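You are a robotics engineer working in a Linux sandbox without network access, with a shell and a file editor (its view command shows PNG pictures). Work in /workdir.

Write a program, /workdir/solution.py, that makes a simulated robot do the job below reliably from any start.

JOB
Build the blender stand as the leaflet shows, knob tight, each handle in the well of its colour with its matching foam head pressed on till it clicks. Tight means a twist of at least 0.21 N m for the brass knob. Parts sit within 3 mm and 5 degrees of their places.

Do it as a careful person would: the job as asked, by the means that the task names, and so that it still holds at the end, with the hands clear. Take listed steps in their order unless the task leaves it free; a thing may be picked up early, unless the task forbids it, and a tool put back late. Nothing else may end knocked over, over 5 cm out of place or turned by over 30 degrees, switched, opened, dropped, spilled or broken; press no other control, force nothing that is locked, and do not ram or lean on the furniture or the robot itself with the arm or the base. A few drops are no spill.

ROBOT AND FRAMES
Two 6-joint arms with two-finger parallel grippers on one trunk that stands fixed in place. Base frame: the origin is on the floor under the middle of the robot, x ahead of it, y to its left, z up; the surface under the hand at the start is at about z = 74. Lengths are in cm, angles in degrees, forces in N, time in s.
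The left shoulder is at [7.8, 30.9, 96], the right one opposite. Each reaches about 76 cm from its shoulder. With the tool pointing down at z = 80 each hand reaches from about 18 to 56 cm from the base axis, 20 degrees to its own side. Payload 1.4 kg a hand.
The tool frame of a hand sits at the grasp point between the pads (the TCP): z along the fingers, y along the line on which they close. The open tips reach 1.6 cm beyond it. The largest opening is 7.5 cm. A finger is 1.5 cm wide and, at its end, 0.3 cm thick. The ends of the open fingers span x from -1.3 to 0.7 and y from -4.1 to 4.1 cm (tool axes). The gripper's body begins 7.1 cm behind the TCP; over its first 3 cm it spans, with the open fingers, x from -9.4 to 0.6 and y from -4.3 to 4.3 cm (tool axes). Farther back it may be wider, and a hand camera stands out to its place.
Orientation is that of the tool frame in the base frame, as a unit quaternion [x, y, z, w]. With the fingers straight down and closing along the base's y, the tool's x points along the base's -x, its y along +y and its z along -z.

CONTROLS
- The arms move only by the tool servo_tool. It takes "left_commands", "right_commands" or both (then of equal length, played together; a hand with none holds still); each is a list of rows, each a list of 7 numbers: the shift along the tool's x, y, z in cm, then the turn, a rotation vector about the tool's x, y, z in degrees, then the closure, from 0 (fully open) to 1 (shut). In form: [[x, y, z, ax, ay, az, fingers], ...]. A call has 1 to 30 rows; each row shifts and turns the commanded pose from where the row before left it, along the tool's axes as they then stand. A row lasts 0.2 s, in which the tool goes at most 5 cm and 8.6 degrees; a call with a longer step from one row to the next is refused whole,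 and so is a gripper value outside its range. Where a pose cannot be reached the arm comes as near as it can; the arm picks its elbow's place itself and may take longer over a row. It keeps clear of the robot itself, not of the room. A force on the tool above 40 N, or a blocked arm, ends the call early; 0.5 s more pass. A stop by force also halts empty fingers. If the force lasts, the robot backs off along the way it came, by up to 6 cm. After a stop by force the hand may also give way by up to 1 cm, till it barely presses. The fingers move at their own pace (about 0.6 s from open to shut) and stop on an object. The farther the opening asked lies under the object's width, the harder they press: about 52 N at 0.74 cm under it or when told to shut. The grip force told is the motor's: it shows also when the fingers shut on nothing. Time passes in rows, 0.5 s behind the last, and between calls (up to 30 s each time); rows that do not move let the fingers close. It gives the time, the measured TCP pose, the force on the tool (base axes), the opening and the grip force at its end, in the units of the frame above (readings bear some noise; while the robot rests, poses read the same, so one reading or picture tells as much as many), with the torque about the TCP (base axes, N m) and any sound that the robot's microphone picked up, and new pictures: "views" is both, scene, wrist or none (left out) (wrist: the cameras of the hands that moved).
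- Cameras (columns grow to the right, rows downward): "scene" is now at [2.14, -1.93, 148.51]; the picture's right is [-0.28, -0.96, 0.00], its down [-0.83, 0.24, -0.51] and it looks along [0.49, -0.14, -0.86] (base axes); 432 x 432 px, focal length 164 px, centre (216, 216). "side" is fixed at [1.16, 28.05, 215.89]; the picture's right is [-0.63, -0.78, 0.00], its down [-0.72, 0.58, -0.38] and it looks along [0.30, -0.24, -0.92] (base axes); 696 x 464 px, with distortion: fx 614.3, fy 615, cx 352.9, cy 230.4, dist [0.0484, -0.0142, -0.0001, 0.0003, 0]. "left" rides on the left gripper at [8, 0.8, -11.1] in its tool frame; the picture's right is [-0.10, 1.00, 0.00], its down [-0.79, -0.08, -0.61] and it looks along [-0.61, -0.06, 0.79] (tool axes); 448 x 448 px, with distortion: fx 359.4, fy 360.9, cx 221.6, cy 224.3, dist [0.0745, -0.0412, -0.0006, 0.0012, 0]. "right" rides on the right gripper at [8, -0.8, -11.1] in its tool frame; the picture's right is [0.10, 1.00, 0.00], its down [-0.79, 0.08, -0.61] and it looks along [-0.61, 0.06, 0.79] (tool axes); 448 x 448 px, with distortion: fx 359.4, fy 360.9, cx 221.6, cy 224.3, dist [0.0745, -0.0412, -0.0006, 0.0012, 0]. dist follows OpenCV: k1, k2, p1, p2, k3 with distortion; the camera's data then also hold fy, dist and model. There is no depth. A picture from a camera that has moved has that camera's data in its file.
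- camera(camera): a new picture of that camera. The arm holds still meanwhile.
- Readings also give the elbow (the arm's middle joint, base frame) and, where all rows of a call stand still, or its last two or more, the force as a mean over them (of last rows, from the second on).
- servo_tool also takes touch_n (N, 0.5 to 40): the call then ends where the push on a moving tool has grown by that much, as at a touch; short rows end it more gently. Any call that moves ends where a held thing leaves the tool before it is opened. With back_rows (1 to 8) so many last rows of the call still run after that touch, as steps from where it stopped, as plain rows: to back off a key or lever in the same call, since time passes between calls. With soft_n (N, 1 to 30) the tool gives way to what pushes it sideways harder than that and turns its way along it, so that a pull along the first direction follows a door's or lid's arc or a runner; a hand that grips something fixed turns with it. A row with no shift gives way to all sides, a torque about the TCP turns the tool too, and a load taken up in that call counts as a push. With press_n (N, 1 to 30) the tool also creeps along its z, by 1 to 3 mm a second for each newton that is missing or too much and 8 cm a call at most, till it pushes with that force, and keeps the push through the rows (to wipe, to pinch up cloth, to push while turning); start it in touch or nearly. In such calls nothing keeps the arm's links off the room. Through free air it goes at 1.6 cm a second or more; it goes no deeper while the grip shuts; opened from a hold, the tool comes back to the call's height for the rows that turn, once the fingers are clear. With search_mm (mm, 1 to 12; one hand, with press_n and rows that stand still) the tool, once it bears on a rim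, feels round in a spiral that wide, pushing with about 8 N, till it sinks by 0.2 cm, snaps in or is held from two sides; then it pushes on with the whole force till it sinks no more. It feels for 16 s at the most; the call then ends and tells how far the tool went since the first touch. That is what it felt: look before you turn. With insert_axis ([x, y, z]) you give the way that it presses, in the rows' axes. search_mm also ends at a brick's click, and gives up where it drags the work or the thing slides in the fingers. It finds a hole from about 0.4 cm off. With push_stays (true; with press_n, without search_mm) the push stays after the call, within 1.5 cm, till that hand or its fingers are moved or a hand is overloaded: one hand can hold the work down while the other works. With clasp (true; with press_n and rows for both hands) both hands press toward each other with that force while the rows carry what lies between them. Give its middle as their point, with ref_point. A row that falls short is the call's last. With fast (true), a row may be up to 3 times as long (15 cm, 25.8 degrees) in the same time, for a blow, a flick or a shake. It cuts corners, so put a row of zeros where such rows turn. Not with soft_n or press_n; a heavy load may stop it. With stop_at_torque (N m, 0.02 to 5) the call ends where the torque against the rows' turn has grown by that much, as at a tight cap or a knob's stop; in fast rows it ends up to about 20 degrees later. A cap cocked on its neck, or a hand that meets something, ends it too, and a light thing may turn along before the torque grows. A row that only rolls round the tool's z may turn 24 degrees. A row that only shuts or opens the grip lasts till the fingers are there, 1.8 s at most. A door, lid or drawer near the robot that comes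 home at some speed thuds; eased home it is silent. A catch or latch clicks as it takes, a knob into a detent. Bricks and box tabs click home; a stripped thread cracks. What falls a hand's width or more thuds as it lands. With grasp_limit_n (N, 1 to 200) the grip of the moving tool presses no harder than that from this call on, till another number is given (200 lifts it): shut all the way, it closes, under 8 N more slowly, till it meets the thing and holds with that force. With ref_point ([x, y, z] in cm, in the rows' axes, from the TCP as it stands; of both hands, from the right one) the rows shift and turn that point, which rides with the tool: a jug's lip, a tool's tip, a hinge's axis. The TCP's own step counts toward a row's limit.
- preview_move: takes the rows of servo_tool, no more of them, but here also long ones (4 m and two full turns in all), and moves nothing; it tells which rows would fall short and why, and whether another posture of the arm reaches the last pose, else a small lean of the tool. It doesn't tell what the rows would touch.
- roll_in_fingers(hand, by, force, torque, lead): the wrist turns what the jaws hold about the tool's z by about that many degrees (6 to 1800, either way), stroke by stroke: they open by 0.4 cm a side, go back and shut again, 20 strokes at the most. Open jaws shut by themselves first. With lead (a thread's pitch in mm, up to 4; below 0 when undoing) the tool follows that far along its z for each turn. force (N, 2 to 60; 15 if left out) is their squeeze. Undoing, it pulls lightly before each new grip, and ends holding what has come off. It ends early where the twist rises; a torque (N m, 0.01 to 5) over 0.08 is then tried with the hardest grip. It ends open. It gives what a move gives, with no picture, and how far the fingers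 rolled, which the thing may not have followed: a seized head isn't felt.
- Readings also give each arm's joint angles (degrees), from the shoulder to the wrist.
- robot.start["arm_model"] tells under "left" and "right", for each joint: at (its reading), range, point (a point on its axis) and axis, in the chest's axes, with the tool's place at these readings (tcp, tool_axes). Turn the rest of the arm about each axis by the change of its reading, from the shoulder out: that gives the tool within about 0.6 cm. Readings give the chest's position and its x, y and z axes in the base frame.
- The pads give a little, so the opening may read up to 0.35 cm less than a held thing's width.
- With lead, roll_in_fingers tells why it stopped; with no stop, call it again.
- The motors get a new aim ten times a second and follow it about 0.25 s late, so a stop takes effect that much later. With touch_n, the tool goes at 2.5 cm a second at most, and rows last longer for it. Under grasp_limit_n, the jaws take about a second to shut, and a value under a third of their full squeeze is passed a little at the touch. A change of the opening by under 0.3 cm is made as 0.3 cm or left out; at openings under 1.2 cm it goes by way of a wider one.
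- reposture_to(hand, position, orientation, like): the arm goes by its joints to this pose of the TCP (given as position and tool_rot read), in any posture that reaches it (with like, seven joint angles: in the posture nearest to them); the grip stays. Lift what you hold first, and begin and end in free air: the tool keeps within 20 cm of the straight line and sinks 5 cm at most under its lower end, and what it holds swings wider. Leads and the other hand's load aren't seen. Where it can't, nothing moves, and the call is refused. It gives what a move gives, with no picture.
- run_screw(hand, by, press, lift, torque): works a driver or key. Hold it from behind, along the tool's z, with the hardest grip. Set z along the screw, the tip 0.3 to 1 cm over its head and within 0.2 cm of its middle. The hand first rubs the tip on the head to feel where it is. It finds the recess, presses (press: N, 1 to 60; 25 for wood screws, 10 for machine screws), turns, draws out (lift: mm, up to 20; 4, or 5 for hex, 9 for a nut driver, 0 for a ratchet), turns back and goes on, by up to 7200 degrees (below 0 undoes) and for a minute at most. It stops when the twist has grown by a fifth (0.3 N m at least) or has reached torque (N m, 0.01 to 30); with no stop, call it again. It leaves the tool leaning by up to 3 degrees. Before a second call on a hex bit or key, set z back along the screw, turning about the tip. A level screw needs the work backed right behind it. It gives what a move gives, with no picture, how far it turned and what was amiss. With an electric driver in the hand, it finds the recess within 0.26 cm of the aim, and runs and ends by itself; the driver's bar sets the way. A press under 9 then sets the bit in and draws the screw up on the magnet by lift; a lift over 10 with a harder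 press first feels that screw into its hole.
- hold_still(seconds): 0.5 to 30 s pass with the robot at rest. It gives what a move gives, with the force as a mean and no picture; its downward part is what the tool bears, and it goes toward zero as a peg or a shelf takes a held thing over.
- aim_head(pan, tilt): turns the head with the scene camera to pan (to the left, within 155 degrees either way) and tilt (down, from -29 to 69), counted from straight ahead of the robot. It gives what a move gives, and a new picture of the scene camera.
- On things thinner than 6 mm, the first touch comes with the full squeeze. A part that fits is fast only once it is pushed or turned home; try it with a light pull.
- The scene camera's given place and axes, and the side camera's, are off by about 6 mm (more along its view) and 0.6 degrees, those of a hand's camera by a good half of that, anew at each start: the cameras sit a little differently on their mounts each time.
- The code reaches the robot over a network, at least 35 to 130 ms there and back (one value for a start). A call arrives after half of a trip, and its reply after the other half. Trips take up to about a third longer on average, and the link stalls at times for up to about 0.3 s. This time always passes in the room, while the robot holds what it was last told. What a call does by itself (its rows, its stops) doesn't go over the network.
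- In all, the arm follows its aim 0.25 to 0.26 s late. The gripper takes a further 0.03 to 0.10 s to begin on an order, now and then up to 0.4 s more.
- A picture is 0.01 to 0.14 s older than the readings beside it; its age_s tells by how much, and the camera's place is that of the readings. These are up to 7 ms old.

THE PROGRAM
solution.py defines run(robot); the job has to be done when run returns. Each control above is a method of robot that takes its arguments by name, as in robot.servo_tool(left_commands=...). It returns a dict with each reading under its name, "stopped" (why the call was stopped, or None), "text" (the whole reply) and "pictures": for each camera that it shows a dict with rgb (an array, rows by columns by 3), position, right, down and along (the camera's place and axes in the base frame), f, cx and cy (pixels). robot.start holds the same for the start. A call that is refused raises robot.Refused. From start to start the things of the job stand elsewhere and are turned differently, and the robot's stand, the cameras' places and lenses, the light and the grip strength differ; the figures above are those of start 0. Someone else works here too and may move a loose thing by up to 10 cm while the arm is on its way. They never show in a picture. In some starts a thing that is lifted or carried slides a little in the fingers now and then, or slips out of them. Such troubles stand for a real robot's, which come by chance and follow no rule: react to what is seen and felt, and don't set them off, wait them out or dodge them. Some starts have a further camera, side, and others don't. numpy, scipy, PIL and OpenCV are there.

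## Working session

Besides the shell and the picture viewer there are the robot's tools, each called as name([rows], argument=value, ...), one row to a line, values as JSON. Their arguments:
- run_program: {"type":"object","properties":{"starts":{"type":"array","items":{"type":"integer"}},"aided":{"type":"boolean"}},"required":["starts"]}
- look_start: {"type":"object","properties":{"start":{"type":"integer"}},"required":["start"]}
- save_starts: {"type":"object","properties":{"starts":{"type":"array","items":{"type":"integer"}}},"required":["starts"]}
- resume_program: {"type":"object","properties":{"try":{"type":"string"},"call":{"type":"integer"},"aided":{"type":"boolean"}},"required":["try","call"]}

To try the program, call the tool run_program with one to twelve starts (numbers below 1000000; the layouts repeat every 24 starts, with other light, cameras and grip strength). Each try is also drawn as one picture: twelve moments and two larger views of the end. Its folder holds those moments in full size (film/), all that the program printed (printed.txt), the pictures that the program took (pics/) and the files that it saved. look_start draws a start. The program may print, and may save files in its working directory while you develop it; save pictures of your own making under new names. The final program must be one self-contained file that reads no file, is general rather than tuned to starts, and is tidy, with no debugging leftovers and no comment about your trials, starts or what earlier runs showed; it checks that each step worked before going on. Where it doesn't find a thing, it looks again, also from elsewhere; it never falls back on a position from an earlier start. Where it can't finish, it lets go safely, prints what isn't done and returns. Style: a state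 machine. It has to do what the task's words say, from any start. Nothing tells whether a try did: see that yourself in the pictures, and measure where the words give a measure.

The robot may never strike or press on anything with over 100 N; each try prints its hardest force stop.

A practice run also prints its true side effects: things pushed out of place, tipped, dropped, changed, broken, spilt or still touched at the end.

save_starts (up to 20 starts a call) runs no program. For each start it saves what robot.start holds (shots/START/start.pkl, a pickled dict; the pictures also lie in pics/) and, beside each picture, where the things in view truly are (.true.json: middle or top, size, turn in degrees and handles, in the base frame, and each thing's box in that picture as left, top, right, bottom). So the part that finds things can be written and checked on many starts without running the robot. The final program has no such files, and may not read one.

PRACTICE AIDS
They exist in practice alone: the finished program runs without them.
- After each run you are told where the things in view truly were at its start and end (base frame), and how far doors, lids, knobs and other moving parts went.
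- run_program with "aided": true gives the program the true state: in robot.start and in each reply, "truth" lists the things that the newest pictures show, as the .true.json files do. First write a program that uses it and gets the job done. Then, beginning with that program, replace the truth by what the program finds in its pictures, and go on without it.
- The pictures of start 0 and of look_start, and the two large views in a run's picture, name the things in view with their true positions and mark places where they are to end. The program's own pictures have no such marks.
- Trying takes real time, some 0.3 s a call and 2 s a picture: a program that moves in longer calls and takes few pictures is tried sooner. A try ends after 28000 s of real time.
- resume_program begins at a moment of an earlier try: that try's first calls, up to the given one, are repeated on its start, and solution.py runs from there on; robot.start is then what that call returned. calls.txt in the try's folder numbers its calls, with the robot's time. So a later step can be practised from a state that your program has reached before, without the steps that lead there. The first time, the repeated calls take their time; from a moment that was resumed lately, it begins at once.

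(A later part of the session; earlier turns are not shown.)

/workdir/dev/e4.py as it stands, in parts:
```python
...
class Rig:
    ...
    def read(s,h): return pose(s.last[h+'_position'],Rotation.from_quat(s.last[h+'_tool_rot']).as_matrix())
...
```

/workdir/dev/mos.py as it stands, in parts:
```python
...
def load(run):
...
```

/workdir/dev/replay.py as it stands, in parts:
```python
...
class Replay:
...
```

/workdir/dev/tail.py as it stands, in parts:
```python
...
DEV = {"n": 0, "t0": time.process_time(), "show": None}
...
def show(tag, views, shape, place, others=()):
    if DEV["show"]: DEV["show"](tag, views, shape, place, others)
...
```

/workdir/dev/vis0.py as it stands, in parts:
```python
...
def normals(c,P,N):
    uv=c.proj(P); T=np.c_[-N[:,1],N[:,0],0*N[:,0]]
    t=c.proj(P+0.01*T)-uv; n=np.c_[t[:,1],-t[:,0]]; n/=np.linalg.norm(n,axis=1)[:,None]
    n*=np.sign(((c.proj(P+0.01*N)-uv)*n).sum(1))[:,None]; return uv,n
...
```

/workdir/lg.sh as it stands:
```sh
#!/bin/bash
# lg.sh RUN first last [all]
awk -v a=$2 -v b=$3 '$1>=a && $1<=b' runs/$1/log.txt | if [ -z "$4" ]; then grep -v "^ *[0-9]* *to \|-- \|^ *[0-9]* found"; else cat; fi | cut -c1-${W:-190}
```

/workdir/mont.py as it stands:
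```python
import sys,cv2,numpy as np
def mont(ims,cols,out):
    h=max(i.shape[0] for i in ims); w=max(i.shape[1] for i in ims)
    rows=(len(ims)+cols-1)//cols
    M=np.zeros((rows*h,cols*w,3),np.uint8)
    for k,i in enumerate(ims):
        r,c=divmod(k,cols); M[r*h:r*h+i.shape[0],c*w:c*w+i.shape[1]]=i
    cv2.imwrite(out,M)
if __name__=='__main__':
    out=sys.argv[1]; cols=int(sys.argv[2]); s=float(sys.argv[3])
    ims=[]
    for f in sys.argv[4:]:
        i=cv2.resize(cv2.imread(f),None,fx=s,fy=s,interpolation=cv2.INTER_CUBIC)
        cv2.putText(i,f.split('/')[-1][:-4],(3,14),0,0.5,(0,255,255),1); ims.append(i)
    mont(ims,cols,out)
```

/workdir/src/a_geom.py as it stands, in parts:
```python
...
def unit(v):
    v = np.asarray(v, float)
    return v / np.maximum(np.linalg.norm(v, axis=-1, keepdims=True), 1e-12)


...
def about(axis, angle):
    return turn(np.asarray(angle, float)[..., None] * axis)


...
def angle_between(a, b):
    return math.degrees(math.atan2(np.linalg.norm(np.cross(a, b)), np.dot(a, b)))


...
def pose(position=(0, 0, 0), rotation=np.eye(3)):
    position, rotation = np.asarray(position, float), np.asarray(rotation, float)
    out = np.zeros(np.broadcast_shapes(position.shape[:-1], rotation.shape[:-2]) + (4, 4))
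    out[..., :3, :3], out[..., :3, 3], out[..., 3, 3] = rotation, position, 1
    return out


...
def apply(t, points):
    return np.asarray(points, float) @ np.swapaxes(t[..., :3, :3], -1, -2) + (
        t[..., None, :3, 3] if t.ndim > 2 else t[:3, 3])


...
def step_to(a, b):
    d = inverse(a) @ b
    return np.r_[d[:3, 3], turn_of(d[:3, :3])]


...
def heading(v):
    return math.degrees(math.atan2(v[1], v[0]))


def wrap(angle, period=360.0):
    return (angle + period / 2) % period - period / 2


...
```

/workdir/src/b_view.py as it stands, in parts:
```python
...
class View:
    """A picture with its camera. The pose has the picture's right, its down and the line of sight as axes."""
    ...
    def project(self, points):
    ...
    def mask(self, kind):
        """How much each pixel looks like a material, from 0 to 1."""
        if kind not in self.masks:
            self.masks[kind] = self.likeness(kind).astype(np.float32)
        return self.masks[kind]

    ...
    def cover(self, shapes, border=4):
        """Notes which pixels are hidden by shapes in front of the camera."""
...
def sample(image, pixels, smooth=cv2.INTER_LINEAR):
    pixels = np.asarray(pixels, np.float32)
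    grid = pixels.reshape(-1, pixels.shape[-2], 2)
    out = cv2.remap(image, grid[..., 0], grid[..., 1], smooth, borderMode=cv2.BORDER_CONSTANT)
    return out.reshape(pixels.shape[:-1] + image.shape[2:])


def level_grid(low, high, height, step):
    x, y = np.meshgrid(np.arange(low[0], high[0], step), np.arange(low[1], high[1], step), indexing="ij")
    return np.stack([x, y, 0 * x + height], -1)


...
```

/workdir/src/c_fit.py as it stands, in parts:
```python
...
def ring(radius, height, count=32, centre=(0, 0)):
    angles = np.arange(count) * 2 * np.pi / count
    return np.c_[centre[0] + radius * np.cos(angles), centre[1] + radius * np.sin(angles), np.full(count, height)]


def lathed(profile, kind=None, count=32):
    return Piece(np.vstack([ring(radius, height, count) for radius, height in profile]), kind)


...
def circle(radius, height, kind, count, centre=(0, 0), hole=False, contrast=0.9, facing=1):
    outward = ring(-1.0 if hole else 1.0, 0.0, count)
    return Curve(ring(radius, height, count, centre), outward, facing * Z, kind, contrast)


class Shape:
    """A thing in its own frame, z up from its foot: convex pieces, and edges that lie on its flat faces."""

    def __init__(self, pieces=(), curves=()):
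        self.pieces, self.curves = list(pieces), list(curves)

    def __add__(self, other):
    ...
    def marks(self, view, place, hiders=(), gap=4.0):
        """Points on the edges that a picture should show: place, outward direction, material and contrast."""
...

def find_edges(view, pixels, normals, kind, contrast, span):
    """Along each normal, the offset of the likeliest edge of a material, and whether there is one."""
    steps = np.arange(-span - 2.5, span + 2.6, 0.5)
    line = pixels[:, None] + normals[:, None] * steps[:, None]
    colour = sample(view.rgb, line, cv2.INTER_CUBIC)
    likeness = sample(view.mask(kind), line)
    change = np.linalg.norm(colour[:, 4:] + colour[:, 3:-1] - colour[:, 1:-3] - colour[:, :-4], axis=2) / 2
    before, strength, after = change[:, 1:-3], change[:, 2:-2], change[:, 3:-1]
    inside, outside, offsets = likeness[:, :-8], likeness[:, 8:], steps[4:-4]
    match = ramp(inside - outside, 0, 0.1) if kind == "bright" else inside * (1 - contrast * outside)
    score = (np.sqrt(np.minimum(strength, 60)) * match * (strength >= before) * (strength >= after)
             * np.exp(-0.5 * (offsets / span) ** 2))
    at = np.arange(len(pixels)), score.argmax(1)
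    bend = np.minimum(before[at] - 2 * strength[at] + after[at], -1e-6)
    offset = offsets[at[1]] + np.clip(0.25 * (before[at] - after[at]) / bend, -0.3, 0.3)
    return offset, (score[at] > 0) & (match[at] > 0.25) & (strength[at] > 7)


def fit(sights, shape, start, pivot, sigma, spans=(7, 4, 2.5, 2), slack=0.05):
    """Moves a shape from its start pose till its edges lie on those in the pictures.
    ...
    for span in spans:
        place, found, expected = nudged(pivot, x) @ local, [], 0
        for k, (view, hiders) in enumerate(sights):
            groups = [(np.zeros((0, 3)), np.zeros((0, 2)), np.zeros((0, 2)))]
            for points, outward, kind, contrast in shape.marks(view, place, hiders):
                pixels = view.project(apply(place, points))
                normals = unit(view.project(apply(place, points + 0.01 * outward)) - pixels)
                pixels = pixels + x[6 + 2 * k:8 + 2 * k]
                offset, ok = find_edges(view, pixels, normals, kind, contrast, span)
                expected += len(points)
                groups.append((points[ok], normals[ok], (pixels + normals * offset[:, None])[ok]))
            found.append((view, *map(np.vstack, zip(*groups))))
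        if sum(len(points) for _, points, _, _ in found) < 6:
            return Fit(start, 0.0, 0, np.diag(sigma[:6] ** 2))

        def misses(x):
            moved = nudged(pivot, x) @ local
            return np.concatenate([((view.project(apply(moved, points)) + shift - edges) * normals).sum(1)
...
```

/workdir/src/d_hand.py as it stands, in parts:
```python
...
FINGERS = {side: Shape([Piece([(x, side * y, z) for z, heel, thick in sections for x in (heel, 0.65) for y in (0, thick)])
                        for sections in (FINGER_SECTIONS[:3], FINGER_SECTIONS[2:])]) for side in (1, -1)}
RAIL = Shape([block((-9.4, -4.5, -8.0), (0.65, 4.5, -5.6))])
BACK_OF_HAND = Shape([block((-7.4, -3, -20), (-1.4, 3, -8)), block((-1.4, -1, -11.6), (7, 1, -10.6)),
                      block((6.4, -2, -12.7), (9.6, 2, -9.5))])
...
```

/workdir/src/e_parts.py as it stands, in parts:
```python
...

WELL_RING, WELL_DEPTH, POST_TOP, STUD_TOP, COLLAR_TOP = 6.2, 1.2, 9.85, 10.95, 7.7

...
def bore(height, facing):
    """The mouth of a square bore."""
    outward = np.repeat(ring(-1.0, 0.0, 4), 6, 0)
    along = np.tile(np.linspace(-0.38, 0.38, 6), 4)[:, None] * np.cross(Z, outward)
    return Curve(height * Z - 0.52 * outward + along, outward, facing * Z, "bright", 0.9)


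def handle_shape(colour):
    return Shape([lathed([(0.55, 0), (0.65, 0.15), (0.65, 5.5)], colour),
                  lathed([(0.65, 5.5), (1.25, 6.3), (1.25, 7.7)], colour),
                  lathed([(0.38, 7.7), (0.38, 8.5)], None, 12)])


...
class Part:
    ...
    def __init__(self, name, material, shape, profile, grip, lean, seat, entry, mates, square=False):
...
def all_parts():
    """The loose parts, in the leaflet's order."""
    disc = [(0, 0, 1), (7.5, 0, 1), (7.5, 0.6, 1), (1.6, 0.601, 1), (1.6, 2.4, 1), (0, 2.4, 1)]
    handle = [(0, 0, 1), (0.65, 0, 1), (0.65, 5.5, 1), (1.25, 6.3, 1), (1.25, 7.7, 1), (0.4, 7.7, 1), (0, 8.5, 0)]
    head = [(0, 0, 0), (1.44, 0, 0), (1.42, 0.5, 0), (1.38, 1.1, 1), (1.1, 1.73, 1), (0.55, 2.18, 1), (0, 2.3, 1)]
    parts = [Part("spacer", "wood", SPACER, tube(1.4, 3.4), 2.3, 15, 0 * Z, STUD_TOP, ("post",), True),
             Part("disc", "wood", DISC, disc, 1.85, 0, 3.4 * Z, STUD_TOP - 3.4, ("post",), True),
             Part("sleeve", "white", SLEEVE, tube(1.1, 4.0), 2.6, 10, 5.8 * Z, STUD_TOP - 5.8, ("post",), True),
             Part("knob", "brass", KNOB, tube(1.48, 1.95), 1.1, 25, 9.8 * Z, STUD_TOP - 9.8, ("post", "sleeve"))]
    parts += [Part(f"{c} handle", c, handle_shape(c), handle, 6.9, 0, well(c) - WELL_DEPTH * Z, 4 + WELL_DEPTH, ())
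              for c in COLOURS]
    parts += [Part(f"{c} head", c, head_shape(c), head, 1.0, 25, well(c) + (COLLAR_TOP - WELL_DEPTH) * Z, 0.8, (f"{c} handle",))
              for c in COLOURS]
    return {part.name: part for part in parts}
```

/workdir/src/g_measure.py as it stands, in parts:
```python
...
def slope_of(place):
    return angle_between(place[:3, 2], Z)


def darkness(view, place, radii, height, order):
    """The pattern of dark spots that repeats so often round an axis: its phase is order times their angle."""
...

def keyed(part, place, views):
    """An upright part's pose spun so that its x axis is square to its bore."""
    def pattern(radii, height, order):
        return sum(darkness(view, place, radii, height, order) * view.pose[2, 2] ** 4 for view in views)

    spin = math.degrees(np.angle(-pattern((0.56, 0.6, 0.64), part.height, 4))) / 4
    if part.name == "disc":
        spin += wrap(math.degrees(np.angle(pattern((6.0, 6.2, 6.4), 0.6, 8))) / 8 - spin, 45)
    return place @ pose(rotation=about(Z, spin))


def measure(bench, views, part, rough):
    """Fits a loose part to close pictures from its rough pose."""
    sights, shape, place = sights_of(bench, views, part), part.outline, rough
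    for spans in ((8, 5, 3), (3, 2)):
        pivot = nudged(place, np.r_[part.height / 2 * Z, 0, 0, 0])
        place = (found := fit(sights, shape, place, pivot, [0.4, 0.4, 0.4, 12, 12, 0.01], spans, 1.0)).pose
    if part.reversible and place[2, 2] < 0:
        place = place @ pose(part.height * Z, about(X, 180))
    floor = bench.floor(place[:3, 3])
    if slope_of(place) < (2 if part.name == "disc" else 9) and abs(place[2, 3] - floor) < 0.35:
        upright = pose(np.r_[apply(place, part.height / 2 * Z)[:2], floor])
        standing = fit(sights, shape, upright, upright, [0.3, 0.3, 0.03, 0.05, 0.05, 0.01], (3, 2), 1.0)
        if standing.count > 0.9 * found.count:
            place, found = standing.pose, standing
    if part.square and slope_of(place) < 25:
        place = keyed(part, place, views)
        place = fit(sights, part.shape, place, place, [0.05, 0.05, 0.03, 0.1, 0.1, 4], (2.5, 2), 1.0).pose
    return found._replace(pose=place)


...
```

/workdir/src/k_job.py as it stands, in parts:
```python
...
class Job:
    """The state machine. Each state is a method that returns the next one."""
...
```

View /workdir/start0/pics/000_side.png

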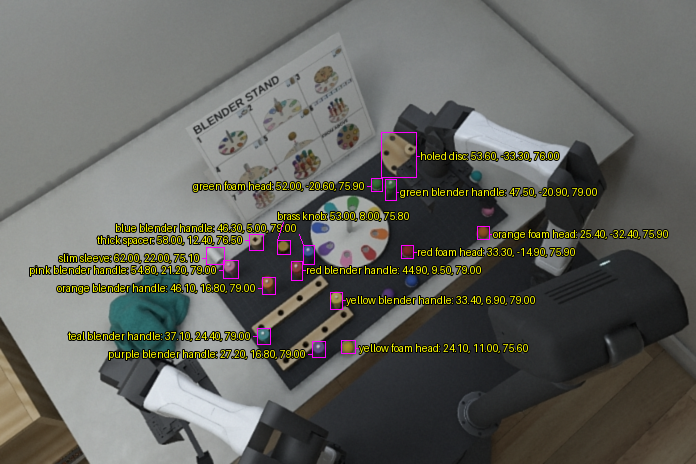

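```bash
cd /workdir; ls runs | tail -20; cat dev/lib.py dev/mos.py dev/t2.py dev/t3.py dev/truth.py dev/x2.py dev/h1.py dev/h2.py; du -sh runs; df -h . | tail -1
```

```text
008_start2
008_start3
008_start4
008_start8
009_start3
009_start4
010_start3
011_start3
012_start3
012_start8
013_start3
013_start7
014_start3
014_start7
015_start13
015_start18
015_start20
015_start3
015_start7
015_start9
import sys,pickle,time,os,glob; sys.path.insert(0,'/workdir/dev'); sys.path.insert(0,'/workdir')
for f in sorted(glob.glob('/workdir/src/*.py')): exec(compile(open(f).read(),f,'exec'))
from mont import mont
from truth import truth,PL
np.set_printoptions(precision=2,suppress=True,linewidth=170)
def rd(r,h): return pose(r[h+'_position'],Rotation.from_quat(r[h+'_tool_rot']).as_matrix())
SKIP,STOP,LAX=(),None,True
KNOB_TEST=lambda *a:None
exec(compile(open('/workdir/dev/tail.py').read(),'tail.py','exec'))
from lib import *
def load(run):
    B,out=pickle.load(open(run+'/views.pkl','rb')); V=[]
    def mk(t,h,T,C,p,gain):
        v=View(p,gain); v.pose=C; v.hand=h; v.tool=T; v.tag=t
        v.cover(hand_shapes(T,7.5,False)); return v
    W={h:[] for h in HANDS}
    for o in out:
        v=mk(*o,(1,1,1)); px=v.project(apply(B,ring(3.5,0,24))); ok=sample(v.free.astype(np.float32),px)>.99
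        if ok.sum()>8: W[v.hand].append(np.median(sample(v.rgb,px)[ok],0))
    return B,[mk(*o,200/np.median(W[o[1]],0)) for o in out]
def true_parts(s,B):
    b=PL[s%24][:2,3]; Bt=pose([round((b[0]-46)/5)*5+46,round((b[1]+2)/5)*5-2,76.6]); E=B@inverse(Bt); out={}
    for n,t in truth(s).items():
        w=n.split(); name=(w[0]+' '+w[2]) if len(w)==3 else w[1]
        out[name]=(E@pose(t['centre'],about(Z,t['yaw'])),t['tilt'],t['size'][2])
    return out
from mos import *
for s in map(int,sys.argv[1:]):
    B,V=load('runs/008_start%d'%s); b=Bench(B); t0=time.time()
    b.find_mat(V); b.find_leaflet(V); lf=inverse(B)@b.leaflet
    print('==',s,b.mat.ravel(),lf[:2,3],'lean %.1f yaw %.1f'%(angle_between(lf[:3,2],Z),heading(lf[:3,0])),'%.1fs'%(time.time()-t0))
    T=true_parts(s,B); line=[]
    for n,p in b.parts.items():
        r=search(b,V,p)
        if not r: line.append(n+' NONE'); continue
        sc,p.pose=r[0]; other=[x[0] for x in r if np.linalg.norm(apply(x[1],p.height/2*Z)-p.middle)>3]+[0]
        e=np.linalg.norm(p.middle-T[n][0][:3,3]) if n in T else -1; tl=angle_between(p.pose[:3,2],Z)
        if e>.7 or sc<.7 or other[0]>sc-.15 or tl>5 or (n in T and T[n][1]>5): line.append('%s %.2f/%.2f e%.1f t%d(%s)'%(n,sc,other[0],e,tl,T[n][1] if n in T else '?'))
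    print('; '.join(line),'%.1fs'%(time.time()-t0))
    b.find_clutter(V); pickle.dump(b.__dict__|{'parts':{n:p.pose for n,p in b.parts.items()}},open('runs/008_start%d/bench.pkl'%s,'wb'))
from mos import *
class R: pass
for s in map(int,sys.argv[1:]):
    r=R(); r.start=pickle.load(open('/workdir/shots/%d/start.pkl'%s,'rb')); rig=Rig(r)
    b0=PL[s][:2,3]; B=pose([round((b0[0]-46)/5)*5+46,round((b0[1]+2)/5)*5-2,76.6]); b=Bench(B); b.clutter=[]
    b.mat=np.array([[-21.5,-34],[12.8,34]]); b.leaflet=B@pose([16.5,0,-2.6],about(Y,30))
    f='/workdir/runs/008_start%d/bench.pkl'%s
    if os.path.exists(f): d=pickle.load(open(f,'rb')); b.leaflet=B@inverse(d['plate'])@d['leaflet']; b.clutter=d['clutter']
    for n,(T,tilt,h) in true_parts(s,B).items():
        if n not in b.parts: continue
        p=b.parts[n]; R_=T[:3,:3]@about(Y,tilt if tilt>35 else 0); p.pose=pose(T[:3,3]-R_[:,2]*p.height/2,R_)
    P=Planner(rig,b); out=[]; t0=time.time()
    for n,p in b.parts.items():
        if p.pose is not None:
            try:
                c=P.pick(p); c.arm.load=Load(p,inverse(c.grip)); pl,seat=P.put(c.arm); c.arm.load=None
                T=c.pose@c.grip; tilt=angle_between(T[:3,2],-Z)
                if c.cost>5 or not seat: out.append('%s %s c%.0f t%.0f%s'%(n,c.arm.hand[0],c.cost,tilt,'' if seat else ' DOWN%.0f'%angle_between(pl[:3,2],Z)))
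            except Trouble as e: out.append(str(e).upper())
        p.pose=b.seat(p)
    print(s,B[:2,3],'; '.join(out),'%.0fs'%(time.time()-t0),flush=True)
import json,glob,pickle,numpy as np
PL=pickle.load(open('/workdir/dev/plates.pkl','rb'))
def truth(s):
    D={}
    for f in sorted(glob.glob('/workdir/shots/%d/pics/*.true.json'%(s%24))):
        for t in json.load(open(f))['things']: D[t['name']]=t
    return D
LAX=True
def KNOB_TEST(job,t):
    arm=job.arm
    for force in (8,15,25,200):
        t.regrip(force); base=t.twist(); out=[]
        for k in range(10):
            t.swing(t.start-2.5*(k+1),1.5); out.append(t.twist())
        log('  test force',force,'base',base,out,'yaw',t.start-t.yaw,'gap',arm.gap)
from replay import *
import lib
exec(open('x2.py').read(),vars(lib))
got=[]
job=Job(Replay('/workdir/runs/015_start13',760))
DEV['show']=lambda tag,views,shape,place,others: got.append((DEV['n'],tag,views,place)) if DEV['n']>653 else None
vars(lib)['log']=lambda *a:None
try: job.run()
except End: pass
pickle.dump((got,job.bench.plate),open('/tmp/h.pkl','wb'))
from replay import *
got,plate=pickle.load(open('/tmp/h.pkl','rb'))
sh=handle_shape('green'); ims=[]
for n,tag,views,place in [got[1],got[2],got[3],got[6],got[7]]:
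  for v in views[:1]:
    c=apply(place,4.2*Z); px=v.project(c); k=900/2/(5*v.focal[0]/np.linalg.norm(c-v.eye))
    M=np.array([[-k,0,165+k*px[0]],[0,-k,450+k*px[1]]])
    im=cv2.warpAffine(np.clip(255*(v.rgb/255)**.6,0,255).astype(np.uint8)[...,::-1].copy(),M,(330,900),flags=cv2.INTER_CUBIC)
    for pts,out,kind,con in sh.marks(v,place,v.hands):
        p=v.project(apply(place,pts)); nn=unit(v.project(apply(place,pts+.01*out))-p); off,ok=find_edges(v,p,nn,kind,con,3)
        for a,b,o in zip(p,p+nn*off[:,None],ok):
            cv2.circle(im,tuple(np.rint(a@M[:,:2].T+M[:,2]).astype(int).tolist()),1,(255,0,255),-1)
            if o: cv2.circle(im,tuple(np.rint(b@M[:,:2].T+M[:,2]).astype(int).tolist()),2,(0,255,255),-1)
    ims.append(im)
cv2.imwrite('/workdir/v/show.png',np.hstack(ims))
994M	runs
/dev/vda        252G  2.9G   79G   4% /
```

```bash
cd /workdir/dev; ls -la /tmp/h.pkl /tmp/knob.pkl; python h2.py; cat mont.py
```

```text
-rw-r--r-- 1 agent agent 128485012 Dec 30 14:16 /tmp/h.pkl
-rw-r--r-- 1 agent agent 347699100 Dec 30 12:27 /tmp/knob.pklcat: mont.py: No such file or directory
```

View /workdir/v/show.png

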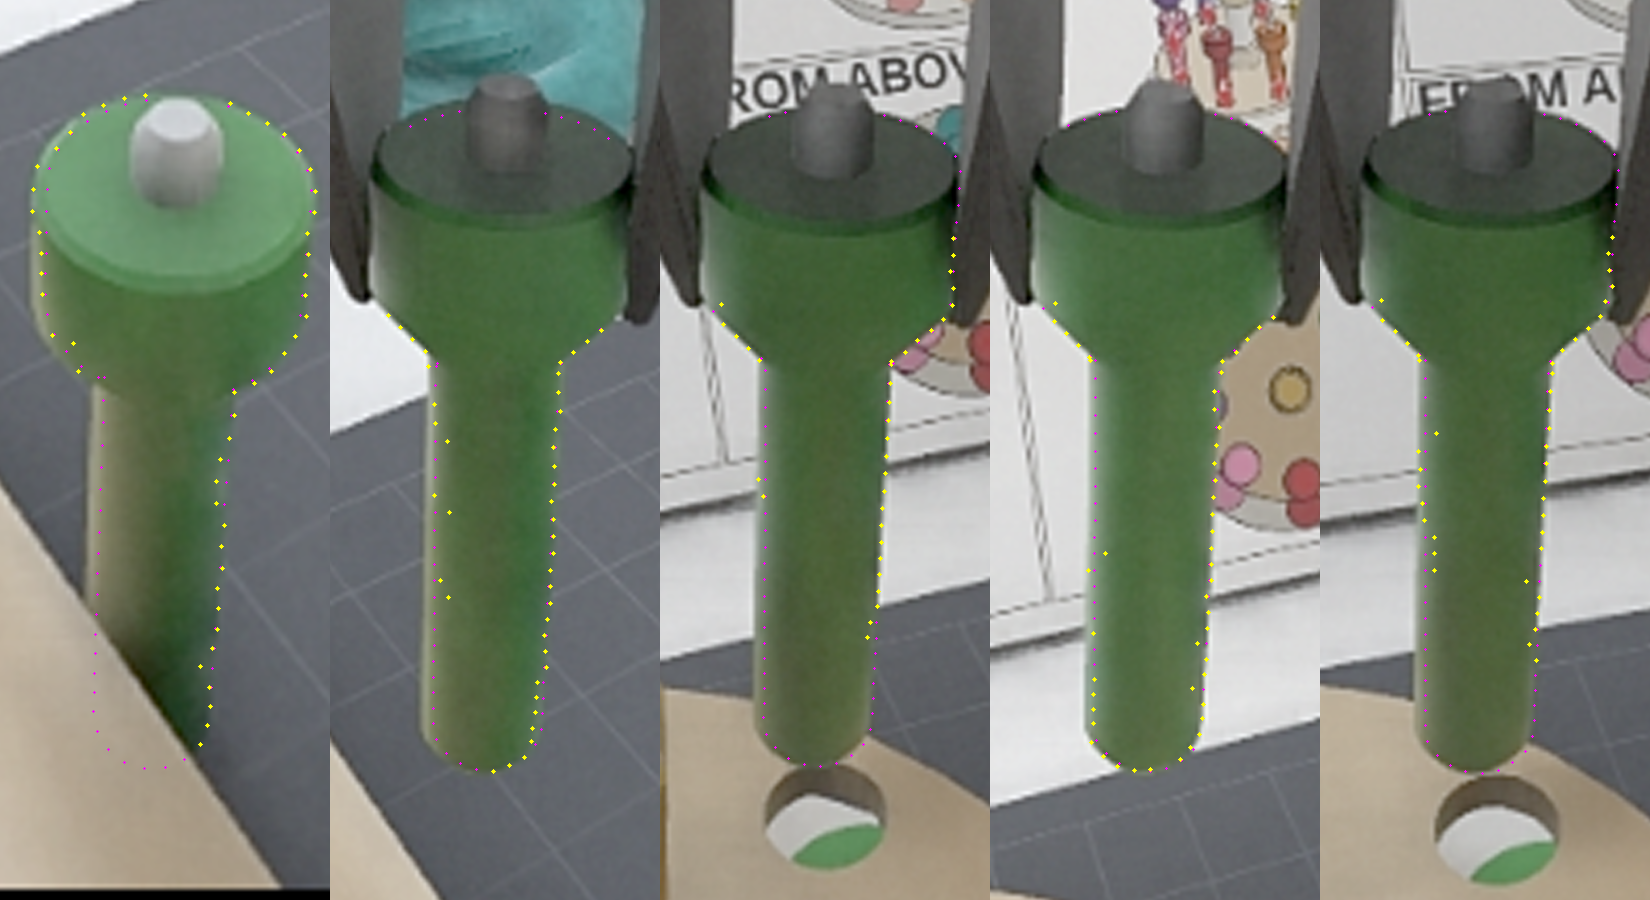

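```bash
cd /workdir; python - <<'E'
import re
p='src/c_fit.py'; s=open(p).read()
s=s.replace('''def find_edges(view, pixels, normals, kind, contrast, span):
    """Along each normal, the offset of the likeliest edge of a material, and whether there is one."""
    steps = np.arange(-span - 2.5, span + 2.6, 0.5)
    line = pixels[:, None] + normals[:, None] * steps[:, None]
    colour = sample(view.rgb, line, cv2.INTER_CUBIC)
    likeness = sample(view.mask(kind), line)
    change = np.linalg.norm(colour[:, 4:] + colour[:, 3:-1] - colour[:, 1:-3] - colour[:, :-4], axis=2) / 2
    before, strength, after = change[:, 1:-3], change[:, 2:-2], change[:, 3:-1]
    inside, outside, offsets = likeness[:, :-8], likeness[:, 8:], steps[4:-4]
''','''def find_edges(view, pixels, normals, kind, contrast, span, sheen=0.0):
    """Along each normal, the offset of the likeliest edge of a material, and whether there is one.

    A glossy flank mirrors what is round it, so its own colour may begin as many pixels within as sheen says.
    """
    steps = np.arange(-span - 2.5, span + 2.6, 0.5)
    line = pixels[:, None] + normals[:, None] * steps[:, None]
    colour = sample(view.rgb, line, cv2.INTER_CUBIC)
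    likeness = sample(view.mask(kind), line)
    change = np.linalg.norm(colour[:, 4:] + colour[:, 3:-1] - colour[:, 1:-3] - colour[:, :-4], axis=2) / 2
    before, strength, after = change[:, 1:-3], change[:, 2:-2], change[:, 3:-1]
    inside, outside, offsets = likeness[:, :-8], likeness[:, 8:], steps[4:-4]
    for share in (0.25, 0.5, 0.75, 1.0) if sheen else ():
        deeper = sample(view.mask(kind), line[:, :-8] - normals[:, None] * share * sheen)
        inside = np.maximum(inside, deeper * (1 - 0.3 * share))
''')
s=s.replace('''                offset, ok = find_edges(view, pixels, normals, kind, contrast, span)
''','''                sheen = shape.sheen * view.focal[0] / np.linalg.norm(place[:3, 3] - view.eye)
                offset, ok = find_edges(view, pixels, normals, kind, contrast, span, sheen)
''')
s=s.replace('''    def __init__(self, pieces=(), curves=()):
        self.pieces, self.curves = list(pieces), list(curves)
''','''    def __init__(self, pieces=(), curves=(), sheen=0.0):
        self.pieces, self.curves, self.sheen = list(pieces), list(curves), sheen
''')
open(p,'w').write(s)
p='src/e_parts.py'; s=open(p).read()
s=s.replace('''                  lathed([(0.38, 7.7), (0.38, 8.5)], None, 12)])''','''                  lathed([(0.38, 7.7), (0.38, 8.5)], None, 12)], sheen=0.35)''')
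s=s.replace('WELL_RING, WELL_DEPTH, POST_TOP, STUD_TOP, COLLAR_TOP = 6.2, 1.2,','WELL_RING, WELL_DEPTH, POST_TOP, STUD_TOP, COLLAR_TOP = 6.2, 0.6,')
open(p,'w').write(s)
E
cat > dev/h3.py <<'E'
from replay import *
got,plate=pickle.load(open('/tmp/h.pkl','rb'))
print([(g[0],g[1],len(g[2])) for g in got])
def shape(r,z1,z2,R,top,ch=.15): return Shape([lathed([(r-.1,0),(r,ch),(r,z1)],'green'),lathed([(r,z1),(R,z2),(R,top-.12),(R-.1,top)],'green'),lathed([(.38,top),(.38,8.5)],None,12)],sheen=.35)
def cost(x,verbose=False):
    sh=shape(*x); tot=0; o=[]
    for n,tag,views,place in got[:10]:
        f=fit([(v,v.hands) for v in views],sh,place,place@pose(4*Z),[.3,.3,.3,3,3,.01],(5,3,2),2.0)
        e=[]
        for v in views:
            f1=fit([(v,v.hands)],sh,f.pose,f.pose@pose(4*Z),[.03,.03,.03,.3,.3,.01],(3,2),2.0)
            e.append(f1.share)
        o.append((f.share,f.count)); tot+=f.count
    if verbose: print(np.array(o).T)
    return tot
x=[.65,5.5,6.3,1.25,7.7]
for r in (.62,.65,.68,.70,.72): print(r,cost([r]+x[1:],True))
E
cd dev; python h3.py
```

```text
[(657, 'inspect', 2), (661, 'hover', 1), (667, 'held', 1), (673, 'sight', 2), (679, 'sight', 2), (739, 'held', 2), (741, 'held', 1), (748, 'sight', 2), (753, 'sight', 2)]
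[[ 0.72  0.64  0.62  0.51  0.57  0.28  0.59  0.57  0.6 ]
 [71.   47.   45.   66.   73.   33.   49.   77.   80.  ]]
0.62 541
[[ 0.71  0.61  0.66  0.62  0.6   0.27  0.86  0.68  0.63]
 [69.   46.   46.   81.   77.   32.   70.   93.   85.  ]]
0.65 599
[[ 0.67  0.62  0.64  0.73  0.66  0.29  0.85  0.72  0.69]
 [65.   48.   44.   93.   86.   35.   66.   98.   94.  ]]
0.68 629
[[  0.63   0.6    0.55   0.72   0.67   0.29   0.84   0.74   0.68]
 [ 62.    47.    39.    92.    86.    35.    62.   101.    92.  ]]
0.7 616
[[ 0.62  0.62  0.62  0.66  0.69  0.27  0.85  0.71  0.67]
 [61.   48.   43.   84.   87.   32.   61.   96.   91.  ]]
0.72 603
```

```bash
cd /workdir/dev; cat > h4.py <<'E'
from replay import *
got,plate=pickle.load(open('/tmp/h.pkl','rb'))
def shape(r,z1,z2,R,top,ch=.15): return Shape([lathed([(r-.1,0),(r,ch),(r,z1)],'green'),lathed([(r,z1),(R,z2),(R,top-.12),(R-.1,top)],'green'),lathed([(.38,top),(.38,8.5)],None,12)],sheen=.35)
sh=shape(.69,5.5,6.3,1.27,7.7); ims=[]
for i in (0,1,3,5,7):
  n,tag,views,place=got[i]
  for v in views[::-1][:1 if i not in(3,7) else 2]:
    place=fit([(v,v.hands)],sh,place,place@pose(4*Z),[.2,.2,.2,2,2,.01],(5,3,2),2.0).pose
    place=fit([(v,v.hands)],sh,place,place@pose(4*Z),[.2,.2,.2,2,2,.01],(5,3,2),0.01).pose
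    c=apply(place,4.2*Z); px=v.project(c); k=900/2/(5*v.focal[0]/np.linalg.norm(c-v.eye))
    M=np.array([[-k,0,140+k*px[0]],[0,-k,450+k*px[1]]])
    im=cv2.warpAffine(np.clip(255*(v.rgb/255)**.6,0,255).astype(np.uint8)[...,::-1].copy(),M,(280,900),flags=cv2.INTER_CUBIC)
    for pts,out,kind,con in sh.marks(v,place,v.hands):
        p=v.project(apply(place,pts)); nn=unit(v.project(apply(place,pts+.01*out))-p); off,ok=find_edges(v,p,nn,kind,con,3,.35*v.focal[0]/np.linalg.norm(c-v.eye))
        for a,b,o in zip(p,p+nn*off[:,None],ok):
            cv2.circle(im,tuple(np.rint(a@M[:,:2].T+M[:,2]).astype(int).tolist()),1,(255,0,255),-1)
            if o: cv2.circle(im,tuple(np.rint(b@M[:,:2].T+M[:,2]).astype(int).tolist()),2,(0,255,255),-1)
    ims.append(im)
cv2.imwrite('/workdir/v/show.png',np.hstack(ims))
E
python h4.py
```

```text
(no output)
```

View /workdir/v/show.png

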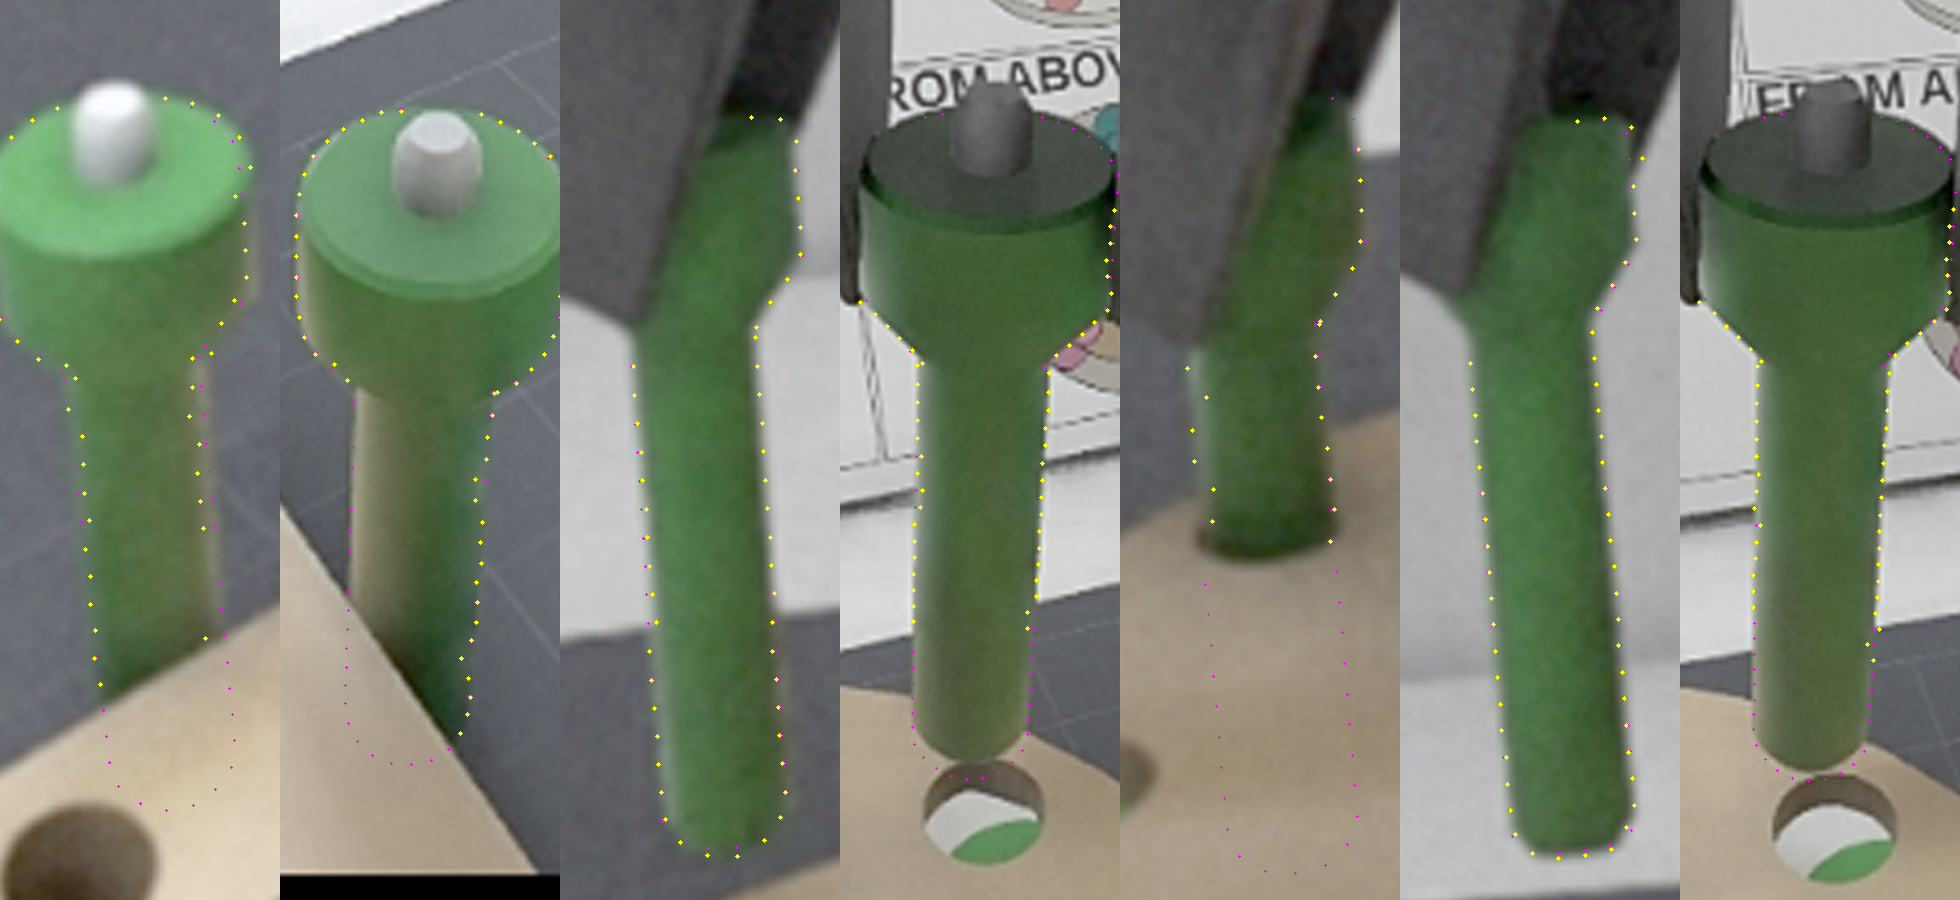

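```bash
cd /workdir; python - <<'E'
p='src/c_fit.py'; s=open(p).read()
s=s.replace('''    score = (np.sqrt''','''    match = np.maximum(match, 0.3 * (sheen > 0))
    score = (np.sqrt''')
open(p,'w').write(s)
p='src/e_parts.py'; s=open(p).read()
s=s.replace('''lathed([(0.55, 0), (0.65, 0.15), (0.65, 5.5)], colour),
                  lathed([(0.65, 5.5), (1.25, 6.3), (1.25, 7.7)], colour),''','''lathed([(0.55, 0), (0.68, 0.15), (0.68, 5.5)], colour),
                  lathed([(0.68, 5.5), (1.26, 6.3), (1.26, 7.58), (1.16, 7.7)], colour),''')
s=s.replace("(0.65, 0, 1), (0.65, 5.5, 1), (1.25, 6.3, 1)","(0.68, 0, 1), (0.68, 5.5, 1), (1.25, 6.3, 1)")
open(p,'w').write(s)
E
cd dev; cat > dump.py <<'E'
"""dump.py OUT RUN... : the views of all fits in some tries, compactly"""
from replay import *
import lib
exec(open('x2.py').read(),vars(lib))
vars(lib)['log']=lambda *a:None
out=[]
def slim(v):
    return dict(rgb=np.clip(v.rgb,0,255).astype(np.uint8),position=v.eye,right=v.pose[:3,0],down=v.pose[:3,1],along=v.pose[:3,2],f=v.focal[0],fy=v.focal[1],cx=v.centre[0],cy=v.centre[1],dist=v.dist,hands=[(k,p) for s,p in v.hands for k,t in enumerate([FINGERS[1],FINGERS[-1],RAIL,BACK_OF_HAND]) if s is t])
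for run in sys.argv[2:]:
    job=Job(Replay('/workdir/runs/'+run))
    DEV['show']=lambda tag,views,shape,place,others: out.append((run,DEV['n'],tag,job.part.name,[slim(v) for v in views],place.copy(),job.bench.plate))
    try: job.run()
    except End: pass
    except Exception as e: print(run,repr(e))
pickle.dump(out,open(sys.argv[1],'wb'))
E
cat >> lib.py <<'E'
def fat(d):
    v=View(d); v.hands=[([FINGERS[1],FINGERS[-1],RAIL,BACK_OF_HAND][k],p) for k,p in d['hands']]; v.cover(v.hands); return v
E
(python dump.py /tmp/d1.pkl 015_start3 015_start7 015_start9 & python dump.py /tmp/d2.pkl 015_start13 015_start18 015_start20; wait) 2>&1 | tail; ls -la /tmp/d?.pkl
```

```text
Trouble: no way to take the sleeve.
DIVERGED at 164
DIVERGED at 557
DIVERGED at 229
Trouble: the disc doesn't go into its place.
Trouble: the disc doesn't go into its place.
Trouble: the disc doesn't go into its place.
Trouble: the disc doesn't go into its place.
Trouble: the disc doesn't go into its place.
DIVERGED at 711
-rw-r--r-- 1 agent agent 71836055 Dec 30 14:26 /tmp/d1.pkl
-rw-r--r-- 1 agent agent 77872684 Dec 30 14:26 /tmp/d2.pkl
```

```bash
cd /workdir/dev; cat > b1.py <<'E'
from lib import *
D=pickle.load(open('/tmp/d1.pkl','rb'))+pickle.load(open('/tmp/d2.pkl','rb')); P=all_parts(); ims=[]
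for run,n,tag,name,views,place,plate in D:
    p=P[name]
    if not p.square or tag not in('inspect','hover','held') or slope_of(place)>30 or (n>330 and '20' in run): continue
    for d in views:
        v=fat(d); g=apply(place,level_grid((-1.3,-1.3),(1.3,1.3),p.height,.02))
        im=np.clip(sample(v.rgb,v.project(g),cv2.INTER_CUBIC),0,255).astype(np.uint8)[...,::-1].copy()
        for a in(39,91):
            for b in(39,91): cv2.circle(im,(a,b),1,(255,0,255),-1)
        cv2.putText(im,'%s %d %s %d'%(run[9:],n,tag[:3],angle_between(v.eye-place[:3,3],place[:3,2])),(1,10),0,.35,(0,0,255),1); ims.append(im)
print(len(ims)); mont(ims[:84],12,'/workdir/v/show.png')
E
python b1.py
```

```text
76
```

View /workdir/v/show.png

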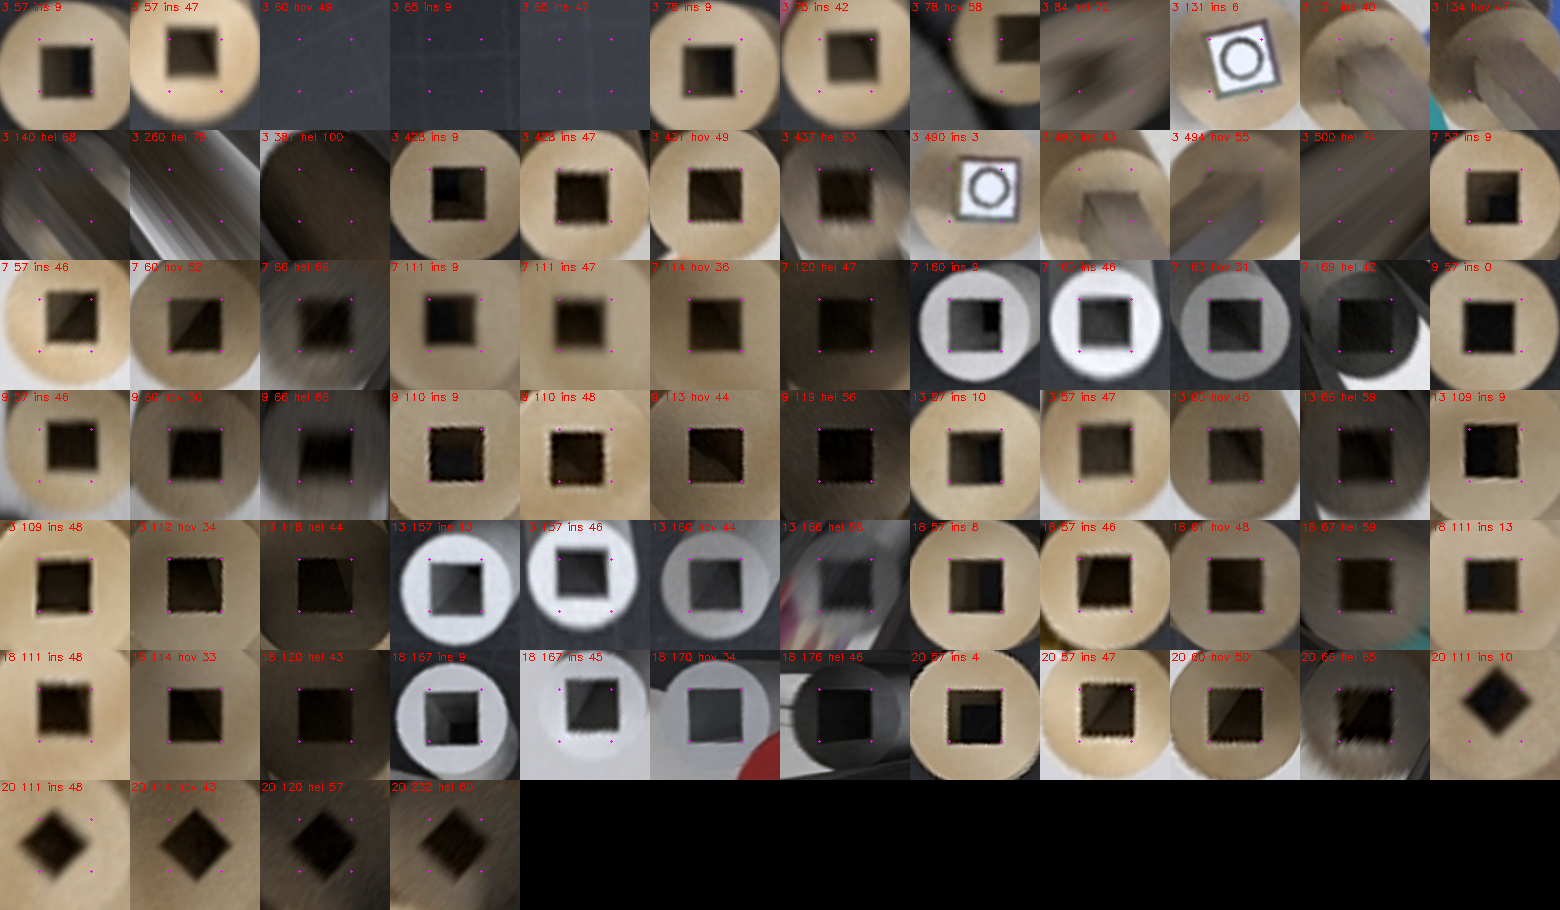

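```bash
cd /workdir; python - <<'E'
p='src/g_measure.py'; s=open(p).read()
old=s[s.index('def keyed('):s.index('def measure(')]
new='''def on_bore(view, part, place):
    """A part's pose, shifted till its axis goes through the dark mouth of its bore in a picture."""
    shifts = level_grid((-0.5, -0.5), (0.51, 0.51), 0, 0.05).reshape(-1, 1, 3)
    light = [sample(view.mask("bright"), view.project(apply(place, ring(radius, part.height, 16) + shifts))).mean(1)
             for radius in (0.3, 0.5, 0.72, 0.9)]
    return place @ pose(shifts[(light[2] + light[3] - light[0] - light[1]).argmax(), 0])


def keyed(part, place, views):
    """An upright part's pose spun so that its x axis is square to its bore."""
    def pattern(radii, height, order):
        return sum(darkness(view, on_bore(view, part, place), radii, height, order) * view.pose[2, 2] ** 4 for view in views)

    spin = math.degrees(np.angle(-pattern((0.56, 0.6, 0.64), part.height, 4))) / 4
    if part.name == "disc":
        spin += wrap(math.degrees(np.angle(pattern((6.0, 6.2, 6.4), 0.6, 8))) / 8 - spin, 45)
    return place @ pose(rotation=about(Z, spin))


'''
s=s.replace(old,new); open(p,'w').write(s)
E
cd dev; cat > b2.py <<'E'
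from lib import *
D=pickle.load(open('/tmp/d1.pkl','rb'))+pickle.load(open('/tmp/d2.pkl','rb')); P=all_parts()
for run,n,tag,name,views,place,plate in D:
    p=P[name]
    if not p.square or tag!='inspect' or slope_of(place)>30: continue
    V=[fat(d) for d in views]; o=[]
    for sp in (0,20,45):
        q=place@pose([.15,-.15,0],about(Z,sp)); o.append(wrap(heading(keyed(p,q,V)[:3,0])-heading(place[:3,0]),90))
    print(run,n,name,np.array(o),[step_to(place,on_bore(v,p,place))[:2] for v in V])
E
python b2.py; cd ..; ./lg.sh 015_start20 100 175 | head -60
```

```text
015_start3 57 spacer [0.35 0.22 0.19] [array([0.15, 0.05]), array([-0.25, -0.05])]
015_start3 65 spacer [14.03  3.08 10.02] [array([0.45, 0.2 ]), array([ 0.05, -0.5 ])]
015_start3 75 spacer [0.32 0.6  0.47] [array([ 0.1 , -0.15]), array([-0.2 ,  0.15])]
015_start3 131 spacer [-12.79 -33.1  -30.  ] [array([-0.35, -0.5 ]), array([ 0.1, -0.3])]
015_start3 428 spacer [0.04 0.24 0.07] [array([-0.05,  0.05]), array([ 0.05, -0.05])]
015_start3 490 spacer [ 37.09  -5.26 -33.23] [array([-0.3, -0.5]), array([0.3 , 0.05])]
015_start7 57 spacer [ 0.04  0.16 -0.01] [array([ 0.05, -0.05]), array([-0.15,  0.15])]
015_start7 111 disc [ 0.18 -0.05  0.16] [array([-0.1 , -0.15]), array([-0.05, -0.1 ])]
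015_start7 160 sleeve [ 0.11 -0.05  0.14] [array([0., 0.]), array([-0.05,  0.  ])]
015_start9 57 spacer [-0.83 -0.81 -0.81] [array([ 0.05, -0.15]), array([-0.2 ,  0.15])]
015_start9 110 disc [ 0.23 -0.73  0.21] [array([0.  , 0.05]), array([ 0.05, -0.15])]
015_start13 57 spacer [0.31 0.3  0.34] [array([0.05, 0.  ]), array([-0.1,  0. ])]
015_start13 109 disc [ 0.29 -0.55  0.27] [array([-0.1, -0.1]), array([0.05, 0.  ])]
015_start13 157 sleeve [ 0.49  0.24 -0.12] [array([0.1 , 0.05]), array([-0.25, -0.05])]
015_start18 57 spacer [0.48 0.32 0.34] [array([0.05, 0.  ]), array([-0.05,  0.  ])]
015_start18 111 disc [ 0.16 -0.44  0.17] [array([ 0. , -0.1]), array([-0.1, -0. ])]
015_start18 167 sleeve [0.72 0.68 0.79] [array([ 0.1 , -0.05]), array([-0.2 ,  0.15])]
015_start20 57 spacer [-0.44 -0.51 -0.33] [array([0.05, 0.  ]), array([-0.1 ,  0.05])]
015_start20 111 disc [-44.72 -44.98 -44.69] [array([-0.3 ,  0.05]), array([-0.05, -0.25])]
 106 check spacer [0.02 0.03 0.02] slope 0.02 yaw -0.52 share 1.00 15 [0.10 0.10]
 111 inspect disc [53.57 -21.87 74.72] slope 0.23 yaw 43.70 share 0.90 176 like 0.91 [0.97 0.96]
 111 pick right cost 0.06 angles [11.02 41.72 98.84 10.22 6.21 10.66] tilt 29.82
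 114 hover [-0.03 -0.20 -0.15] share 0.90 143
 118 grasp: miss [-0.02 0.01 0.08 -0.01 0.14 0.06] gap 3.08 of 3.20 force [-6.44 -1.89 2.35] moved [-0.02 0.02 0.03 -0.02 0.05 0.11]
 120 held [0.01 0.10 -0.05 -0.09 -0.01 0.24] share 0.93 186
 120 put True [50.55 2.03 80.00] angles [34.85 49.49 70.95 29.83 -4.33 -7.35] tilt 30.02
 121 observer -70.26 [-24.57 10.18 4.69]
 125   sight: change [-0.07 -0.01 -0.12 0.28 0.61 -0.11] share 0.83 263 at [-0.02 0.01 8.86 0.22 0.38 0.01] [4.00 0.10]
 129   sight: change [0.04 0.03 0.03 -0.02 -0.08 0.14] share 0.81 281 at [0.10 0.03 8.19 -0.01 -0.21 0.44] [4.00 0.10]
 140   PECK 1
 151   PECK 2
 161   PECK 3
 173   PECK 4
```

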